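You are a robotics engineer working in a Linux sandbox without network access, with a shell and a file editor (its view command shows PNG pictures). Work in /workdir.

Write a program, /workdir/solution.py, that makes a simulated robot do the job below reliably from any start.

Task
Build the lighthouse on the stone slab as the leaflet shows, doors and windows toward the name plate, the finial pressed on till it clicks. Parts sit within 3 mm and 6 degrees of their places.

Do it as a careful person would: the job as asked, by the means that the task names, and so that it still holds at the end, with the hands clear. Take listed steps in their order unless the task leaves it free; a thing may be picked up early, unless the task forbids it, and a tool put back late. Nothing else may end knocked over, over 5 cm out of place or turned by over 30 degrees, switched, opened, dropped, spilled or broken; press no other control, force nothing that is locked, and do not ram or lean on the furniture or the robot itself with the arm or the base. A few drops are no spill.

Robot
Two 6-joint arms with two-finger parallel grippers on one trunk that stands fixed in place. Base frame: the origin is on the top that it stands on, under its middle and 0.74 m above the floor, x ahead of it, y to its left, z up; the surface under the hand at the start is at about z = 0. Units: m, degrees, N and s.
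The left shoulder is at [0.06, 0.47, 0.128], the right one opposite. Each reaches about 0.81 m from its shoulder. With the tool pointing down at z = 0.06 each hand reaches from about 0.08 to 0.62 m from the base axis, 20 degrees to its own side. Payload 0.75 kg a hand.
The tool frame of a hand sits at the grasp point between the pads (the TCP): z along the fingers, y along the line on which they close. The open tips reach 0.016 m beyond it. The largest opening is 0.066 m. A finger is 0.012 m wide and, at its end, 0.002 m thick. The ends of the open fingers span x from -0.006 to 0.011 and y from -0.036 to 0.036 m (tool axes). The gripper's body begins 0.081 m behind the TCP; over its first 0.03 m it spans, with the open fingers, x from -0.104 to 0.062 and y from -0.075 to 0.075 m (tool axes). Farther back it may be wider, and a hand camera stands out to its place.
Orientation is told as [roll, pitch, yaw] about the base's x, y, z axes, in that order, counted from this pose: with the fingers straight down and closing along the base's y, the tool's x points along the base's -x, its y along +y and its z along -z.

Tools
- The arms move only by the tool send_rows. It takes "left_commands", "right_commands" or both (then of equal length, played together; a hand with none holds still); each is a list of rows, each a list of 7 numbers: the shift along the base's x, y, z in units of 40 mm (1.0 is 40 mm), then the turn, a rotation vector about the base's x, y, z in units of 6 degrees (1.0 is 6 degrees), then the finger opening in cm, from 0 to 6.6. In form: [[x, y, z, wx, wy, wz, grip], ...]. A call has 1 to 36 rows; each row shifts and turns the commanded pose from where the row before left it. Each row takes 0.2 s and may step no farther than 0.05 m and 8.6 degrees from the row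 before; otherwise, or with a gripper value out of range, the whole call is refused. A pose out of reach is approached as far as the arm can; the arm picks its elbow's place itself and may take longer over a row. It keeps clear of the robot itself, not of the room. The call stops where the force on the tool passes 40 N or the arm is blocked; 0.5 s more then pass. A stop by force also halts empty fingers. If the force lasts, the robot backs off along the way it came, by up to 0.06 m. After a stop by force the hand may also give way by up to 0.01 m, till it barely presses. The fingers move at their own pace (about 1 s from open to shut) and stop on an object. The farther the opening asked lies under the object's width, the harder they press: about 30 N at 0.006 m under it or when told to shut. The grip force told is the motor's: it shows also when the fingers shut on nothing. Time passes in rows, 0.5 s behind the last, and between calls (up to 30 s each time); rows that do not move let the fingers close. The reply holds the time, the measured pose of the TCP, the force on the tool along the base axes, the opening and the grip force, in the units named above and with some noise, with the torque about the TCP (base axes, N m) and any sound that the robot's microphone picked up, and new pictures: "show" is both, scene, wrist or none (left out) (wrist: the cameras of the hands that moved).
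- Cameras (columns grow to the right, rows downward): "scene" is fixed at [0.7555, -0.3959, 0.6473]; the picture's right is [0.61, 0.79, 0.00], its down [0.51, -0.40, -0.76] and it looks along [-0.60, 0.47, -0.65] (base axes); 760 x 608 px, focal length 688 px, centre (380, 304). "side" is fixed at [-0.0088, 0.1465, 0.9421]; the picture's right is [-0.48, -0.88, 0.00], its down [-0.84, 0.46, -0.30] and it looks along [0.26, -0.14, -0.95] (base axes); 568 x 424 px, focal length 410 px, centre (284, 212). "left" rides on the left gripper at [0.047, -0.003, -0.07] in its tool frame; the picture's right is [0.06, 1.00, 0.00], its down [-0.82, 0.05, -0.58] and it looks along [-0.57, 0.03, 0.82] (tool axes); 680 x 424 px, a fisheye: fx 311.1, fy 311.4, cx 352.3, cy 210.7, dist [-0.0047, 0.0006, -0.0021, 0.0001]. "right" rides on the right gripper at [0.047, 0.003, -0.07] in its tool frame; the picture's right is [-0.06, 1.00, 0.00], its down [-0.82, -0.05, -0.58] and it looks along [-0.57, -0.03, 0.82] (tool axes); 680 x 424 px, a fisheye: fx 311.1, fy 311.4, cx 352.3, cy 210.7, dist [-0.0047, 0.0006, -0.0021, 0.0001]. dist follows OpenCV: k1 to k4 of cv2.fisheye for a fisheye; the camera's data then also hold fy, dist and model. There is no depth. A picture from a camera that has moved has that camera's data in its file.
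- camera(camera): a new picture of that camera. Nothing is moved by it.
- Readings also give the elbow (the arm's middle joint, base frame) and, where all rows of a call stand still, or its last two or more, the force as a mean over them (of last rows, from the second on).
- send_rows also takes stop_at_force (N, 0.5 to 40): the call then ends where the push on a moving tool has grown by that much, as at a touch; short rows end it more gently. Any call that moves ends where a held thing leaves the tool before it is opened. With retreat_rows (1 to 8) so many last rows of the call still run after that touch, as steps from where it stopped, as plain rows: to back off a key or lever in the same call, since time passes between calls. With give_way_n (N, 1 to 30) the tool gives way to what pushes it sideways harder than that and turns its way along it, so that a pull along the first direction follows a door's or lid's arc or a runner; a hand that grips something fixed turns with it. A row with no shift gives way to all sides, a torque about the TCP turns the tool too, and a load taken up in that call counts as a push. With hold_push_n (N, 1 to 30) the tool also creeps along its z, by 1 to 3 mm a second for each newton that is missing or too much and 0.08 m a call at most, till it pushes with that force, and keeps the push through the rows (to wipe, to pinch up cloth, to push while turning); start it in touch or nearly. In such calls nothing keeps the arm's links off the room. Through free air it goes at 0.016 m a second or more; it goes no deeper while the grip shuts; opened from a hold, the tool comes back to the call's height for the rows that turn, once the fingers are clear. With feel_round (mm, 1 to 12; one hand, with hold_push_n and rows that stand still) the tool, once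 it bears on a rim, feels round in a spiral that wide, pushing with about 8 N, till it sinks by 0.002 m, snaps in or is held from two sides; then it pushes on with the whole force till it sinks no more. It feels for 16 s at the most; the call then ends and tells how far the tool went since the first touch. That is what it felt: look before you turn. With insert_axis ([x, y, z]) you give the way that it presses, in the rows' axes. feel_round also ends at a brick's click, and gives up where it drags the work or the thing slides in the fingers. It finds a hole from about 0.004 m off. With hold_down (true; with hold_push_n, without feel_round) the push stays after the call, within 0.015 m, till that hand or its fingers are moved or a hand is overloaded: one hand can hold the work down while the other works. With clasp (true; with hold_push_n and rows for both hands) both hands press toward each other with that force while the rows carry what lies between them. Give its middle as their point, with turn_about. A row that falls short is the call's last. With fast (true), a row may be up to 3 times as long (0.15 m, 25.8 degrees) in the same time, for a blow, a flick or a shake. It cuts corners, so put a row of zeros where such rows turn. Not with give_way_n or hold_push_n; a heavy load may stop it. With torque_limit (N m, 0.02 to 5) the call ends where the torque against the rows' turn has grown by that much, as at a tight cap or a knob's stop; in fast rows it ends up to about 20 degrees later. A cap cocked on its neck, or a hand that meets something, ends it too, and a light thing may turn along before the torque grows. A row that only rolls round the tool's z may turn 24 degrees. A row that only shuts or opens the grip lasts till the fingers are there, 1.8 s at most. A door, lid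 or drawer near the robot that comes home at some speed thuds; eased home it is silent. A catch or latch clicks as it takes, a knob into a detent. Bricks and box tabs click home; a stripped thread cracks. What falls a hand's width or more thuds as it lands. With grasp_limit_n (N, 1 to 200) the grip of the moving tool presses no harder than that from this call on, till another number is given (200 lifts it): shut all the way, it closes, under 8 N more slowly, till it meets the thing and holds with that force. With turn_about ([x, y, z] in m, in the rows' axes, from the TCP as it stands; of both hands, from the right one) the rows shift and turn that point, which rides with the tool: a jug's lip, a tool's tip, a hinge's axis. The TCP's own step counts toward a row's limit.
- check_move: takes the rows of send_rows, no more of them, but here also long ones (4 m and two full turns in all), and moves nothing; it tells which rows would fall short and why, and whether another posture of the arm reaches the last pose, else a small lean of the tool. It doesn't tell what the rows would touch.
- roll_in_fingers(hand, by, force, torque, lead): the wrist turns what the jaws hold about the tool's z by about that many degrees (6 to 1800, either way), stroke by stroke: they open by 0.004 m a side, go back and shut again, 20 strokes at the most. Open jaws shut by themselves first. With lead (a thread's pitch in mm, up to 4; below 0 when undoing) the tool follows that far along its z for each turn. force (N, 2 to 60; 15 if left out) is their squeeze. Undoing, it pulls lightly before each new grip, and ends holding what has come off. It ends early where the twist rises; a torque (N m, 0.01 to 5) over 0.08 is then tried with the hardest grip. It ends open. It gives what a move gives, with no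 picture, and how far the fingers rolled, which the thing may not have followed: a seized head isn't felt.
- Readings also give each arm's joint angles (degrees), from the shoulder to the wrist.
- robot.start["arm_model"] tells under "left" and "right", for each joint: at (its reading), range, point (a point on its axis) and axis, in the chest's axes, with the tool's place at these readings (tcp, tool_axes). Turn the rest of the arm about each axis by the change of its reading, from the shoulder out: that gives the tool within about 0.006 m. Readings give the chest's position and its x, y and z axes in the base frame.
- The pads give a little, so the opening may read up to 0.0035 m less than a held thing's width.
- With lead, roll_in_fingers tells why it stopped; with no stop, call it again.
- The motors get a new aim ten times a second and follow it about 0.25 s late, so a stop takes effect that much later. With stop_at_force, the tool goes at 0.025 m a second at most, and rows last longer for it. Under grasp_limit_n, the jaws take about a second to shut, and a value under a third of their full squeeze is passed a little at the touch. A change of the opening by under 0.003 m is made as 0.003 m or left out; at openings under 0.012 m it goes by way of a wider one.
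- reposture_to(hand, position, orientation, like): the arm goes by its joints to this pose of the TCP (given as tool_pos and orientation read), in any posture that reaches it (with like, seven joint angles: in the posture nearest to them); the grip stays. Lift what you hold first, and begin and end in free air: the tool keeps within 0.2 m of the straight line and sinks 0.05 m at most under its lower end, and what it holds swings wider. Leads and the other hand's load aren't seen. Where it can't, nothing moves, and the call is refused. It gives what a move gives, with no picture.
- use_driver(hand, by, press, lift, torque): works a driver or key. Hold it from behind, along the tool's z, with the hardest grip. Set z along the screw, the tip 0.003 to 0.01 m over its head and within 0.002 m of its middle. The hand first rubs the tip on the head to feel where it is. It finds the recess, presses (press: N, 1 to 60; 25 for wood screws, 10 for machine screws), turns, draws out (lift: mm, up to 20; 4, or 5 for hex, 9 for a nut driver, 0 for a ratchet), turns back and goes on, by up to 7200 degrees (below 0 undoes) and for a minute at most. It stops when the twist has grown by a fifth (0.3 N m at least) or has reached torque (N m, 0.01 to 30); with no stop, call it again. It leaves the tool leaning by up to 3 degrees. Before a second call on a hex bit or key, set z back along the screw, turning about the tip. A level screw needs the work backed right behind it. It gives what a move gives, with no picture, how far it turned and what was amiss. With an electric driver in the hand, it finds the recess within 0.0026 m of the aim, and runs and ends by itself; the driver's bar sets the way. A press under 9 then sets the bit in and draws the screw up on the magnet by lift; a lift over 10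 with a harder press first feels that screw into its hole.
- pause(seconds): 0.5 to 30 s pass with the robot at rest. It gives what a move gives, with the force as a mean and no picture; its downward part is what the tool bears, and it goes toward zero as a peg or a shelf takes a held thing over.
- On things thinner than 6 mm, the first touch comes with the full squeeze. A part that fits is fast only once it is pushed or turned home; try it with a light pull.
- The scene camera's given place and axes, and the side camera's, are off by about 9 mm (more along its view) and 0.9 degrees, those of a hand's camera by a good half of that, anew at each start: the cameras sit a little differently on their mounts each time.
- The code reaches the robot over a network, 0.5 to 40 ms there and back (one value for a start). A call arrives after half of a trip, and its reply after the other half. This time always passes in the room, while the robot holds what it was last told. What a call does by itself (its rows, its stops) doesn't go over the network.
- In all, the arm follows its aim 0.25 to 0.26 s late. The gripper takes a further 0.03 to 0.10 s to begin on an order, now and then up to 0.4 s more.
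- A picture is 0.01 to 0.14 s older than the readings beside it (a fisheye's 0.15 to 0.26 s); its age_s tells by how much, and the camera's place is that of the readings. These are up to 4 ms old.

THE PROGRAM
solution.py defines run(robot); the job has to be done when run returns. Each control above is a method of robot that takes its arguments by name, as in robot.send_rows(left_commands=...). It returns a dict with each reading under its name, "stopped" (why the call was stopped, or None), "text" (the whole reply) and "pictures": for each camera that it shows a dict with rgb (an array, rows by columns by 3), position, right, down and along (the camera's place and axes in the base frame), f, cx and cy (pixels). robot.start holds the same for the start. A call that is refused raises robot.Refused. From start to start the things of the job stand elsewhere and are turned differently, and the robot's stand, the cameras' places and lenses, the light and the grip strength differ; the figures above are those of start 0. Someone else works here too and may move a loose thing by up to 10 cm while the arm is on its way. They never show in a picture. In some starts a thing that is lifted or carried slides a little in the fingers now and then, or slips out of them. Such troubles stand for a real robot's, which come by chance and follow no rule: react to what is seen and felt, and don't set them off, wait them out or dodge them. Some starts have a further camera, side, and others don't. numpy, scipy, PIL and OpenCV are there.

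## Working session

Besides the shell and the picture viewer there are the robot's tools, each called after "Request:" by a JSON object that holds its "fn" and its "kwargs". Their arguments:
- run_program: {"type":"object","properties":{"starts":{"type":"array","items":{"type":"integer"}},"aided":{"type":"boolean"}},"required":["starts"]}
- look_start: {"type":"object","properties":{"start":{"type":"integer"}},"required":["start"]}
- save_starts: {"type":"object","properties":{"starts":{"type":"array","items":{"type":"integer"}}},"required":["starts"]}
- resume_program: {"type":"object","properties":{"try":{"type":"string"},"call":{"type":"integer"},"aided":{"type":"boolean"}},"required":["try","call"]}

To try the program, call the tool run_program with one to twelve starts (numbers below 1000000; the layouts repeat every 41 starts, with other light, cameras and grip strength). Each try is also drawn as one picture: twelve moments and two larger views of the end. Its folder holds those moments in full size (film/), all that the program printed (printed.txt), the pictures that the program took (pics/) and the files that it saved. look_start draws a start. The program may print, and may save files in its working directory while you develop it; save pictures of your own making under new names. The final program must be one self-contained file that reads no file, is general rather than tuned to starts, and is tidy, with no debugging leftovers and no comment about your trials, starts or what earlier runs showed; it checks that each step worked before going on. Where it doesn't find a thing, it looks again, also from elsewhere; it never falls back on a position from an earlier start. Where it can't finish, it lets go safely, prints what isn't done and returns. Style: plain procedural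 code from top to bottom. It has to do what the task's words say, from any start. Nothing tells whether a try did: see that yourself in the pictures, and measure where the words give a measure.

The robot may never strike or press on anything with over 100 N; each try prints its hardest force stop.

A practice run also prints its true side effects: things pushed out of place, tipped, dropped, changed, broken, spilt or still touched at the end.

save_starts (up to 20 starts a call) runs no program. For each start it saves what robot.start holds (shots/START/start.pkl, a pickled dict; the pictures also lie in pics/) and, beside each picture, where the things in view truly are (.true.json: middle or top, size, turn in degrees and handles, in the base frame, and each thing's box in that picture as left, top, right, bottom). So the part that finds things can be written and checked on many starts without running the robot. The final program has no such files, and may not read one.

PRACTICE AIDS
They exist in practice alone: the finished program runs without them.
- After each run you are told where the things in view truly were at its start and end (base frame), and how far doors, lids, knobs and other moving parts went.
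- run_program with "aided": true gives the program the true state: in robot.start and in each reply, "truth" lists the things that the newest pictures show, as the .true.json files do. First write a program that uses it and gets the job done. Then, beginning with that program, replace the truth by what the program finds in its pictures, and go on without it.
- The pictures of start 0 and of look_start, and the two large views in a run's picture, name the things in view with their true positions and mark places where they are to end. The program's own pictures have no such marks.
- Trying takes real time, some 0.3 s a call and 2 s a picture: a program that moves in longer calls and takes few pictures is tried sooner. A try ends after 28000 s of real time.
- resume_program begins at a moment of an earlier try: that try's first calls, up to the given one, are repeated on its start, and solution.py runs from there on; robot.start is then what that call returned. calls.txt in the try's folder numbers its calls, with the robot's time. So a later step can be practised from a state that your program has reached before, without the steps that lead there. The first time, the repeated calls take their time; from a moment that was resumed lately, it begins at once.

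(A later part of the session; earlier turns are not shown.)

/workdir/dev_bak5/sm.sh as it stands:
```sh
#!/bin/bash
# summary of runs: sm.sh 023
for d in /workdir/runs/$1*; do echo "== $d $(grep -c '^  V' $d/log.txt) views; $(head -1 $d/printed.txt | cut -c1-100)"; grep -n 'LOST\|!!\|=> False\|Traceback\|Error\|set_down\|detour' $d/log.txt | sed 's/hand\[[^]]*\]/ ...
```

Request:
{"fn": "run_program", "kwargs": {"starts": [4,12,3,6,8,9,10,11], "aided": true}}

```text
start 4: the program ran to its end; ended at 1912 s after 966 calls; force stops 1, the hardest at 62 N; side effects: none; picture: runs/024_start4/film.png
truly, at the start (base frame, m): stone slab middle [0.311, 0.053, 0.023], turned 83.0 degrees; door drum middle [0.375, 0.361, 0.027], turned -90.0 degrees; wide red drum middle [0.271, 0.265, 0.027], turned -90.0 degrees; window drum middle [0.27, 0.36, 0.027], turned -90.0 degrees; narrow red drum middle [0.376, 0.266, 0.027], turned -90.0 degrees; black gallery middle [0.394, -0.111, 0.017], turned -90.0 degrees; yellow lamp middle [0.354, -0.173, 0.019], turned -128.0 degrees; clear lantern middle [0.397, -0.229, 0.023], turned -90.0 degrees; green dome middle [0.327, -0.109, 0.022], turned -90.0 degrees; white cottage middle [0.256, -0.139, 0.021], turned -179.0 degrees; red roof middle [0.264, -0.214, 0.021], turned -90.0 degrees; orange life ring middle [0.332, -0.229, 0.01], turned -90.0 degrees; brass finial middle [0.245, -0.08, 0.012], turned 159.0 degrees; tower tray middle [0.326, 0.31, 0.008], turned -90.0 degrees; lantern tray middle [0.332, -0.169, 0.008], turned -90.0 degrees; lighthouse leaflet middle [0.586, 0.096, 0.133], turned -86.0 degrees
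truly, at the end (base frame, m): stone slab middle [0.312, 0.053, 0.023], turned 83.0 degrees; door drum middle [0.299, 0.017, 0.046], turned 81.0 degrees; wide red drum middle [0.473, 0.036, 0.025], turned 176.0 degrees; window drum middle [0.473, 0.078, 0.024], turned -5.0 degrees; narrow red drum middle [0.366, 0.159, 0.024], turned 9.0 degrees; black gallery middle [0.368, 0.193, 0.027], turned 0.0 degrees; yellow lamp middle [0.391, 0.267, 0.014], turned -17.0 degrees; clear lantern middle [0.383, 0.228, 0.027], turned 6.0 degrees; green dome middle [0.284, 0.272, 0.022], turned -153.0 degrees; white cottage middle [0.305, 0.111, 0.047], turned 68.0 degrees; red roof middle [0.31, 0.113, 0.07], turned -112.0 degrees; orange life ring middle [0.353, 0.097, 0.029], turned -65.0 degrees; brass finial middle [0.369, 0.279, 0.016], turned 158.0 degrees; tower tray middle [0.328, 0.309, 0.008], turned -90.0 degrees; toy boat middle [0.25, 0.6, 0.018], turned -20.0 degrees; lantern tray middle [0.329, -0.165, 0.008], turned -91.0 degrees
Not done: wide red drum, window drum, narrow red drum, gallery, lantern, dome, finial
calls/pics 144 cpu 443

start 12: the program ran to its end; ended at 1001 s after 376 calls; force stops 0; side effects: none; picture: runs/024_start12/film.png
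truly, at the start (base frame, m): stone slab middle [0.446, -0.016, 0.023], turned 11.0 degrees; door drum middle [0.387, -0.281, 0.027], turned 87.0 degrees; wide red drum middle [0.497, -0.192, 0.027], turned 87.0 degrees; window drum middle [0.492, -0.287, 0.027], turned 87.0 degrees; narrow red drum middle [0.392, -0.187, 0.027], turned 87.0 degrees; black gallery middle [0.371, 0.15, 0.017], turned 94.0 degrees; yellow lamp middle [0.359, 0.212, 0.019], turned 94.0 degrees; clear lantern middle [0.36, 0.267, 0.023], turned 94.0 degrees; green dome middle [0.438, 0.153, 0.022], turned 94.0 degrees; white cottage middle [0.5, 0.167, 0.021], turned 94.0 degrees; red roof middle [0.493, 0.262, 0.021], turned 94.0 degrees; orange life ring middle [0.425, 0.272, 0.01], turned 94.0 degrees; brass finial middle [0.4, 0.212, 0.012], turned 14.0 degrees; lantern tray middle [0.429, 0.212, 0.008], turned 94.0 degrees; lighthouse leaflet middle [0.178, 0.021, 0.133], turned 91.0 degrees; tower tray middle [0.44, -0.234, 0.008], turned 87.0 degrees
truly, at the end (base frame, m): stone slab middle [0.445, -0.016, 0.023], turned 11.0 degrees; door drum middle [0.387, -0.281, 0.027], turned 87.0 degrees; wide red drum middle [0.497, -0.192, 0.027], turned 87.0 degrees; window drum middle [0.492, -0.287, 0.027], turned 87.0 degrees; narrow red drum middle [0.392, -0.187, 0.027], turned 87.0 degrees; black gallery middle [0.371, 0.15, 0.017], turned 94.0 degrees; yellow lamp middle [0.359, 0.212, 0.019], turned 94.0 degrees; clear lantern middle [0.36, 0.267, 0.023], turned 94.0 degrees; green dome middle [0.438, 0.153, 0.022], turned 94.0 degrees; white cottage middle [0.485, 0.015, 0.04], turned 12.0 degrees; red roof middle [0.484, 0.015, 0.065], turned 13.0 degrees; orange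 life ring middle [0.425, 0.272, 0.01], turned 94.0 degrees; brass finial middle [0.401, 0.209, 0.012], turned -63.0 degrees; toy boat middle [0.5, -0.55, 0.018], turned 160.0 degrees; tower tray middle [0.44, -0.234, 0.008], turned 87.0 degrees; lantern tray middle [0.429, 0.212, 0.008], turned 94.0 degrees
Not done: cottage, roof, life ring, door drum, wide red drum, window drum, narrow red drum, gallery, lamp, lantern, dome, finial
calls/pics 70 cpu 231

start 3: the program ran to its end; ended at 1097 s after 720 calls; force stops 0; side effects: none; picture: runs/024_start3/film.png
truly, at the start (base frame, m): stone slab middle [0.287, 0.062, 0.023], turned 142.0 degrees; door drum middle [0.312, 0.358, 0.027], turned -86.0 degrees; wide red drum middle [0.214, 0.256, 0.027], turned -86.0 degrees; window drum middle [0.208, 0.351, 0.027], turned -86.0 degrees; narrow red drum middle [0.319, 0.264, 0.027], turned -86.0 degrees; black gallery middle [0.341, -0.118, 0.017], turned -92.0 degrees; yellow lamp middle [0.346, -0.182, 0.019], turned -92.0 degrees; clear lantern middle [0.339, -0.237, 0.023], turned -92.0 degrees; green dome middle [0.274, -0.114, 0.022], turned -92.0 degrees; white cottage middle [0.211, -0.121, 0.021], turned -92.0 degrees; red roof middle [0.207, -0.216, 0.021], turned -92.0 degrees; orange life ring middle [0.274, -0.234, 0.01], turned -92.0 degrees; brass finial middle [0.282, -0.174, 0.016], turned -92.0 degrees; lantern tray middle [0.277, -0.174, 0.008], turned -92.0 degrees; lighthouse leaflet middle [0.533, 0.003, 0.133], turned -91.0 degrees; tower tray middle [0.266, 0.305, 0.008], turned -86.0 degrees
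truly, at the end (base frame, m): stone slab middle [0.287, 0.062, 0.023], turned 142.0 degrees; door drum middle [0.312, 0.034, 0.046], turned 144.0 degrees; wide red drum middle [0.312, 0.034, 0.082], turned -85.0 degrees; window drum middle [0.312, 0.034, 0.118], turned 143.0 degrees; narrow red drum middle [0.312, 0.034, 0.154], turned -91.0 degrees; black gallery middle [0.311, 0.034, 0.18], turned -123.0 degrees; yellow lamp middle [0.312, 0.034, 0.195], turned -31.0 degrees; clear lantern middle [0.311, 0.033, 0.199], turned -84.0 degrees; green dome middle [0.311, 0.033, 0.227], turned -97.0 degrees; white cottage middle [0.238, 0.072, 0.04], turned 143.0 degrees; red roof middle [0.239, 0.071, 0.065], turned -37.0 degrees; orange life ring middle [0.271, 0.12, 0.029], turned -28.0 degrees; brass finial middle [0.311, 0.033, 0.247], turned -135.0 degrees; tower tray middle [0.266, 0.305, 0.008], turned -86.0 degrees; toy boat middle [0.2, 0.6, 0.018], turned -20.0 degrees; lantern tray middle [0.277, -0.174, 0.008], turned -92.0 degrees
The lighthouse is built and the finial has clicked.
calls/pics 100 cpu 203

start 6: the program ran to its end; ended at 1103 s after 807 calls; force stops 0; side effects: none; picture: runs/024_start6/film.png
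truly, at the start (base frame, m): stone slab middle [0.305, 0.064, 0.023], turned -69.0 degrees; door drum middle [0.362, 0.361, 0.027], turned -95.0 degrees; wide red drum middle [0.249, 0.275, 0.027], turned -95.0 degrees; window drum middle [0.257, 0.37, 0.027], turned -95.0 degrees; narrow red drum middle [0.354, 0.266, 0.027], turned -95.0 degrees; black gallery middle [0.394, -0.11, 0.017], turned -92.0 degrees; yellow lamp middle [0.4, -0.173, 0.019], turned -92.0 degrees; clear lantern middle [0.393, -0.228, 0.023], turned -92.0 degrees; green dome middle [0.327, -0.106, 0.022], turned -92.0 degrees; white cottage middle [0.263, -0.114, 0.021], turned -92.0 degrees; red roof middle [0.26, -0.209, 0.021], turned -92.0 degrees; orange life ring middle [0.328, -0.226, 0.01], turned -92.0 degrees; brass finial middle [0.321, -0.172, 0.012], turned -65.0 degrees; lantern tray middle [0.33, -0.166, 0.008], turned -92.0 degrees; tower tray middle [0.308, 0.315, 0.008], turned -95.0 degrees; lighthouse leaflet middle [0.573, 0.072, 0.133], turned -87.0 degrees
truly, at the end (base frame, m): stone slab middle [0.304, 0.063, 0.023], turned -69.0 degrees; door drum middle [0.299, 0.101, 0.046], turned -71.0 degrees; wide red drum middle [0.299, 0.101, 0.082], turned -99.0 degrees; window drum middle [0.299, 0.101, 0.118], turned -69.0 degrees; narrow red drum middle [0.3, 0.101, 0.154], turned -89.0 degrees; black gallery middle [0.3, 0.101, 0.18], turned -154.0 degrees; yellow lamp middle [0.3, 0.1, 0.195], turned -29.0 degrees; clear lantern middle [0.3, 0.101, 0.199], turned -107.0 degrees; green dome middle [0.299, 0.101, 0.227], turned -95.0 degrees; white cottage middle [0.341, 0.028, 0.04], turned -69.0 degrees; red roof middle [0.34, 0.028, 0.065], turned -69.0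 degrees; orange life ring middle [0.287, 0.005, 0.029], turned -86.0 degrees; brass finial middle [0.299, 0.101, 0.247], turned -114.0 degrees; tower tray middle [0.308, 0.315, 0.008], turned -95.0 degrees; toy boat middle [0.25, 0.6, 0.018], turned -20.0 degrees; lantern tray middle [0.33, -0.166, 0.008], turned -92.0 degrees
The lighthouse is built and the finial has clicked.
calls/pics 106 cpu 209

start 8: the program ran to its end; ended at 1174 s after 775 calls; force stops 0; side effects: none; picture: runs/024_start8/film.png
truly, at the start (base frame, m): stone slab middle [0.284, 0.052, 0.023], turned -173.0 degrees; door drum middle [0.351, 0.374, 0.027], turned -85.0 degrees; wide red drum middle [0.255, 0.27, 0.027], turned -85.0 degrees; window drum middle [0.247, 0.365, 0.027], turned -85.0 degrees; narrow red drum middle [0.36, 0.279, 0.027], turned -85.0 degrees; black gallery middle [0.392, -0.112, 0.017], turned -90.0 degrees; yellow lamp middle [0.4, -0.175, 0.019], turned -90.0 degrees; clear lantern middle [0.395, -0.23, 0.023], turned -90.0 degrees; green dome middle [0.325, -0.11, 0.022], turned -90.0 degrees; white cottage middle [0.262, -0.12, 0.021], turned -90.0 degrees; red roof middle [0.262, -0.215, 0.021], turned -90.0 degrees; orange life ring middle [0.33, -0.23, 0.01], turned -90.0 degrees; brass finial middle [0.36, -0.164, 0.012], turned 87.0 degrees; tower tray middle [0.306, 0.32, 0.008], turned -85.0 degrees; lantern tray middle [0.33, -0.17, 0.008], turned -90.0 degrees; lighthouse leaflet middle [0.579, -0.002, 0.133], turned -84.0 degrees
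truly, at the end (base frame, m): stone slab middle [0.284, 0.052, 0.023], turned -173.0 degrees; door drum middle [0.322, 0.049, 0.046], turned -175.0 degrees; wide red drum middle [0.322, 0.049, 0.082], turned -82.0 degrees; window drum middle [0.323, 0.05, 0.118], turned -174.0 degrees; narrow red drum middle [0.322, 0.05, 0.154], turned -80.0 degrees; black gallery middle [0.323, 0.049, 0.18], turned -136.0 degrees; yellow lamp middle [0.323, 0.049, 0.195], turned -3.0 degrees; clear lantern middle [0.323, 0.049, 0.199], turned -104.0 degrees; green dome middle [0.323, 0.048, 0.227], turned -85.0 degrees; white cottage middle [0.242, 0.025, 0.04], turned -174.0 degrees; red roof middle [0.242, 0.025, 0.065], turned -174.0 degrees; orange life ring middle [0.232, 0.082, 0.029], turned -78.0 degrees; brass finial middle [0.323, 0.048, 0.247], turned -125.0 degrees; tower tray middle [0.306, 0.32, 0.008], turned -85.0 degrees; lantern tray middle [0.33, -0.17, 0.008], turned -90.0 degrees
The lighthouse is built and the finial has clicked.
calls/pics 102 cpu 266

start 9: the program ran to its end; ended at 1181 s after 782 calls; force stops 0; side effects: none; picture: runs/024_start9/film.png
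truly, at the start (base frame, m): stone slab middle [0.227, 0.063, 0.023], turned 46.0 degrees; door drum middle [0.311, 0.345, 0.027], turned -88.0 degrees; wide red drum middle [0.209, 0.247, 0.027], turned -88.0 degrees; window drum middle [0.206, 0.342, 0.027], turned -88.0 degrees; narrow red drum middle [0.314, 0.251, 0.027], turned -88.0 degrees; black gallery middle [0.33, -0.114, 0.017], turned -86.0 degrees; yellow lamp middle [0.342, -0.176, 0.019], turned -86.0 degrees; clear lantern middle [0.341, -0.231, 0.023], turned -86.0 degrees; green dome middle [0.263, -0.117, 0.022], turned -86.0 degrees; white cottage middle [0.2, -0.131, 0.021], turned -86.0 degrees; red roof middle [0.207, -0.226, 0.021], turned -86.0 degrees; orange life ring middle [0.276, -0.236, 0.01], turned -86.0 degrees; brass finial middle [0.277, -0.176, 0.016], turned -86.0 degrees; lantern tray middle [0.272, -0.176, 0.008], turned -86.0 degrees; lighthouse leaflet middle [0.552, 0.047, 0.133], turned -88.0 degrees; tower tray middle [0.263, 0.294, 0.008], turned -88.0 degrees
truly, at the end (base frame, m): stone slab middle [0.227, 0.063, 0.023], turned 46.0 degrees; door drum middle [0.196, 0.042, 0.046], turned 47.0 degrees; wide red drum middle [0.196, 0.042, 0.082], turned -88.0 degrees; window drum middle [0.196, 0.041, 0.118], turned 45.0 degrees; narrow red drum middle [0.195, 0.041, 0.154], turned -91.0 degrees; black gallery middle [0.195, 0.041, 0.18], turned -90.0 degrees; yellow lamp middle [0.195, 0.041, 0.195], turned 16.0 degrees; clear lantern middle [0.194, 0.04, 0.199], turned -81.0 degrees; green dome middle [0.194, 0.04, 0.227], turned -85.0 degrees; white cottage middle [0.243, 0.111, 0.04], turned 46.0 degrees; red roof middle [0.243, 0.111, 0.065], turned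 -134.0 degrees; orange life ring middle [0.286, 0.073, 0.029], turned -74.0 degrees; brass finial middle [0.194, 0.04, 0.247], turned -86.0 degrees; tower tray middle [0.263, 0.294, 0.008], turned -88.0 degrees; toy boat middle [0.2, 0.6, 0.018], turned -20.0 degrees; lantern tray middle [0.272, -0.176, 0.008], turned -86.0 degrees
The lighthouse is built and the finial has clicked.
calls/pics 106 cpu 215

start 10: the program ran to its end; ended at 1018 s after 722 calls; force stops 0; side effects: none; picture: runs/024_start10/film.png
truly, at the start (base frame, m): stone slab middle [0.289, 0.062, 0.023], turned -86.0 degrees; door drum middle [0.32, 0.35, 0.027], turned -89.0 degrees; wide red drum middle [0.217, 0.252, 0.027], turned -89.0 degrees; window drum middle [0.215, 0.347, 0.027], turned -89.0 degrees; narrow red drum middle [0.322, 0.255, 0.027], turned -89.0 degrees; black gallery middle [0.329, -0.113, 0.017], turned -84.0 degrees; yellow lamp middle [0.344, -0.175, 0.019], turned -84.0 degrees; clear lantern middle [0.345, -0.23, 0.023], turned -84.0 degrees; green dome middle [0.262, -0.119, 0.022], turned -84.0 degrees; white cottage middle [0.2, -0.136, 0.021], turned -84.0 degrees; red roof middle [0.211, -0.23, 0.021], turned -84.0 degrees; orange life ring middle [0.28, -0.238, 0.01], turned -84.0 degrees; brass finial middle [0.279, -0.177, 0.016], turned -84.0 degrees; lighthouse leaflet middle [0.541, 0.086, 0.133], turned -96.0 degrees; lantern tray middle [0.274, -0.178, 0.008], turned -84.0 degrees; tower tray middle [0.271, 0.298, 0.008], turned -89.0 degrees
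truly, at the end (base frame, m): stone slab middle [0.289, 0.062, 0.023], turned -86.0 degrees; door drum middle [0.294, 0.099, 0.046], turned -85.0 degrees; wide red drum middle [0.295, 0.099, 0.082], turned -94.0 degrees; window drum middle [0.295, 0.099, 0.118], turned -86.0 degrees; narrow red drum middle [0.294, 0.099, 0.154], turned -86.0 degrees; black gallery middle [0.294, 0.099, 0.18], turned -141.0 degrees; yellow lamp middle [0.294, 0.098, 0.195], turned -47.0 degrees; clear lantern middle [0.294, 0.098, 0.199], turned -85.0 degrees; green dome middle [0.294, 0.098, 0.227], turned -88.0 degrees; white cottage middle [0.314, 0.018, 0.04], turned -86.0 degrees; red roof middle [0.314, 0.018, 0.065], turned -86.0 degrees; orange life ring middle [0.257, 0.011, 0.029], turned -76.0 degrees; brass finial middle [0.294, 0.098, 0.247], turned -123.0 degrees; tower tray middle [0.271, 0.298, 0.008], turned -89.0 degrees; toy boat middle [0.2, 0.6, 0.018], turned -20.0 degrees; lantern tray middle [0.274, -0.178, 0.008], turned -84.0 degrees
The lighthouse is built and the finial has clicked.
calls/pics 97 cpu 200

start 11: the program ran to its end; ended at 1163 s after 835 calls; force stops 0; side effects: none; picture: runs/024_start11/film.png
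truly, at the start (base frame, m): stone slab middle [0.293, 0.078, 0.023], turned -89.0 degrees; door drum middle [0.312, 0.351, 0.027], turned -95.0 degrees; wide red drum middle [0.198, 0.266, 0.027], turned -95.0 degrees; window drum middle [0.207, 0.36, 0.027], turned -95.0 degrees; narrow red drum middle [0.303, 0.256, 0.027], turned -95.0 degrees; black gallery middle [0.329, -0.121, 0.017], turned -85.0 degrees; yellow lamp middle [0.343, -0.183, 0.019], turned -85.0 degrees; clear lantern middle [0.342, -0.238, 0.023], turned -85.0 degrees; green dome middle [0.262, -0.125, 0.022], turned -85.0 degrees; white cottage middle [0.2, -0.14, 0.021], turned -85.0 degrees; red roof middle [0.209, -0.235, 0.021], turned -85.0 degrees; orange life ring middle [0.278, -0.244, 0.01], turned -85.0 degrees; brass finial middle [0.26, -0.201, 0.012], turned -173.0 degrees; lantern tray middle [0.272, -0.184, 0.008], turned -85.0 degrees; lighthouse leaflet middle [0.518, 0.056, 0.133], turned -92.0 degrees; tower tray middle [0.257, 0.306, 0.008], turned -95.0 degrees
truly, at the end (base frame, m): stone slab middle [0.293, 0.078, 0.023], turned -89.0 degrees; door drum middle [0.301, 0.114, 0.046], turned -90.0 degrees; wide red drum middle [0.301, 0.115, 0.082], turned -103.0 degrees; window drum middle [0.3, 0.115, 0.118], turned -89.0 degrees; narrow red drum middle [0.3, 0.115, 0.154], turned -92.0 degrees; black gallery middle [0.299, 0.115, 0.18], turned -89.0 degrees; yellow lamp middle [0.299, 0.115, 0.195], turned 31.0 degrees; clear lantern middle [0.299, 0.114, 0.199], turned -105.0 degrees; green dome middle [0.298, 0.115, 0.227], turned -82.0 degrees; white cottage middle [0.315, 0.033, 0.04], turned -89.0 degrees; red roof middle [0.315, 0.033, 0.065], turned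 -89.0 degrees; orange life ring middle [0.257, 0.029, 0.029], turned -85.0 degrees; brass finial middle [0.298, 0.115, 0.247], turned -114.0 degrees; tower tray middle [0.257, 0.306, 0.008], turned -95.0 degrees; toy boat middle [0.2, 0.6, 0.018], turned -20.0 degrees; lantern tray middle [0.273, -0.184, 0.008], turned -85.0 degrees
The lighthouse is built and the finial has clicked.
calls/pics 113 cpu 226
```

```bash
cd /workdir && ls && ls runs 2>/dev/null | tail -20; cat dev/sm.sh; wc -l dev/p*.py
```

```text
dev
dev_bak3
dev_bak4
dev_bak5
lib0.py
log.txt
pics
runs
shots
solution.py
start0
v
018_start1
019_start1
019_start2
020_start2
021_start2
022_start2
023_start101
023_start12
023_start39
023_start4
023_start43
023_start7
024_start10
024_start11
024_start12
024_start3
024_start4
024_start6
024_start8
024_start9
#!/bin/bash
for d in /workdir/runs/$1*; do echo "== ${d##*/} $(grep -c '^  V' $d/log.txt) views; $(head -1 $d/printed.txt | cut -c1-100)"; awk '/^  V[0-9]/{v=$1} /LOST|!!|=> False|Traceback|Error|detour/{ if ($0 ~ /heard: snap/) next; s=$0; if (s ~ /LOST/) sub(/.*\[.LOST/,"LOST",s); gsub(/  +/," ",s); print v, s}' $d/log.txt | cut -c1-${2:-130} | head -${3:-14}; done
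   31 dev/p1_head.py
  251 dev/p2_vision.py
  135 dev/p3_fit.py
   88 dev/p4_models.py
   76 dev/p5_arm.py
  128 dev/p6_world.py
  200 dev/p7_motion.py
  333 dev/p8_search.py
  379 dev/p9_task.py
   10 dev/plot.py
   26 dev/probe_base.py
 1657 total
```

```bash
cd /workdir && dev/sm.sh 024 200 30
```

```text
== 024_start10 97 views; The lighthouse is built and the finial has clicked.
  !! c 7 ['left hand out of reach, approached as far as the arm can: row 1 (row 1']
  travel None => False w66.0 q[-48. 37. 28. -10. 116. -68.] 0.0s
V61  !! MOVED lamp [ 344. -175. 19.] [ 320. -109. 19.] tilt 0 since V 61
V62  close_on lamp => False 2.0s
V84  close_on finial => False 2.3s
== 024_start11 113 views; The lighthouse is built and the finial has clicked.
V43  close_on window drum => False 2.2s
V45  !! c 316 ['left hand out of reach, approached as far as the arm can: row 1 (row 1']
V45  !! c 317 ['left hand out of reach, approached as far as the arm can: row 1 (row 1']
V45  !! c 318 ['left hand out of reach, approached as far as the arm can: row 1 (row 1']
V45  !! c 319 ['left hand out of reach, approached as far as the arm can: row 1 (row 1']
V46  close_on window drum => False 2.1s
V48  !! c 334 ['left hand out of reach, approached as far as the arm can: row 1 (row 1']
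V48  !! c 336 ['left hand out of reach, approached as far as the arm can: row 1 (row 1']
V48  !! c 338 ['left hand out of reach, approached as far as the arm can: row 1 (row 1']
V49  close_on window drum => False 2.1s
V51  !! c 353 ['left hand out of reach, approached as far as the arm can: row 1 (row 1']
V51  !! c 354 ['left hand out of reach, approached as far as the arm can: row 1 (row 1']
V51  !! c 355 ['left hand out of reach, approached as far as the arm can: row 1 (row 1']
V52  close_on window drum => False 2.0s
== 024_start12 70 views; Not done: cottage, roof, life ring, door drum, wide red drum, window drum, narrow red drum, gallery,
  !! c 2 ['right hand out of reach, approached as far as the arm can: row 2 (row ']
  !! c 8 ['right hand out of reach, approached as far as the arm can: row 1 (row ']
  travel None => False w66.0 q[ 46. 36. 33. 16. 109. 81.] 0.0s
V7  !! c 43 ['left hand out of reach, approached as far as the arm can: row 1 (row 1']
V7  travel cottage => False w66.0 q[-31. 32. 84. -5. 35. 74.] 0.2s
V8  close_on cottage => False 3.1s
V31 LOST cottage'] 3.1s
V37 LOST cottage'] 3.4s
V43 LOST cottage'] 3.6s
V49 LOST cottage'] 3.8s
V55 LOST cottage'] 3.4s
V61 LOST cottage'] 2.8s
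V69 LOST cottage'] 2.8s
== 024_start3 100 views; The lighthouse is built and the finial has clicked.
== 024_start4 144 views; Not done: wide red drum, window drum, narrow red drum, gallery, lantern, dome, finial
V90  detour_for finial => ('left', np.float64(4.94), 'tilt', 5) 32.4s
V92  !! SLID finial [-0.3 -0.7 0.3 18.9 -7.3 3.9]
V92  !! MOVED lantern tray [ 331. -169. 8.] [ 329. -165. 8.] tilt 0 since V 92
V93  !! c 685 ['left hand out of reach, approached as far as the arm can: row 5 (row 5']
V93  !! c 686 ['heard: thud']
V93  !! c 687 ['stopped in row 5 (left hand): the force on the tool passed its limit a']
V93  travel finial => False w20.4 q[-59. 26. 106. -22. 37. 64.] 1.6s
V93  !! MOVED wide red drum [299. 17. 82.] [473. 36. 25.] tilt 93 since V 93
V93  !! MOVED window drum [299. 17. 118.] [473. 78. 24.] tilt 93 since V 93
V93  !! MOVED narrow red drum [299. 17. 154.] [365. 161. 24.] tilt 172 since V 93
V93  !! MOVED gallery [299. 17. 180.] [367. 194. 27.] tilt 90 since V 93
V93  !! MOVED lamp [300. 17. 195.] [389. 268. 14.] tilt 90 since V 93
V93  !! MOVED lantern [300. 17. 199.] [380. 229. 27.] tilt 111 since V 93
V93  !! MOVED dome [300. 17. 227.] [402. 317. 26.] tilt 90 since V 93
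V93  !! MOVED cottage [295. 100. 40.] [305. 111. 47.] tilt 12 since V 93
V93  !! MOVED roof [295. 101. 65.] [310. 113. 70.] tilt 12 since V 93
V95 LOST roof', 'LOST window drum'] 3.5s
V98  !! SLID finial [ 2.8 -0.9 -0.4 -2.2 -3.7 -0.2]
V99 LOST dome'] 0.7s
V99  fit_in finial => False w13.6 q[-78. 26. 62. 49. 75. -70.] 1.4s
V102 LOST wide red drum', 'LOST narrow red drum', 'LOST lantern'] 1.0s
V106 LOST cottage'] 1.2s
V114 LOST gallery'] 2.8s
V121  fit_in dome => False w40.4 q[-45. 32. 55. -44. 84. 75.] 3.1s
V129 LOST wide red drum'] 3.3s
V129  close_on wide red drum => False 3.5s
V131 LOST wide red drum'] 2.6s
V131  close_on wide red drum => False 2.9s
V133 LOST wide red drum'] 3.5s
V133  close_on wide red drum => False 3.8s
== 024_start6 106 views; The lighthouse is built and the finial has clicked.
  !! c 8 ['right hand out of reach, approached as far as the arm can: row 1 (row ']
  travel None => False w66.0 q[ 49. 37. 27. 10. 116. 68.] 0.0s
== 024_start8 102 views; The lighthouse is built and the finial has clicked.
V21 LOST window drum'] 3.7s
V41  !! MOVED window drum [247. 365. 27.] [326. 357. 27.] tilt 0 since V 41
V42  close_on window drum => False 1.2s
V94  !! SLID finial [ 3.8 2. 0.1 5. -6.9 -0.4]
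== 024_start9 106 views; The lighthouse is built and the finial has clicked.
V53  !! MOVED narrow red drum [314. 251. 27.] [317. 307. 27.] tilt 0 since V 53
V54  close_on narrow red drum => False 1.5s
```

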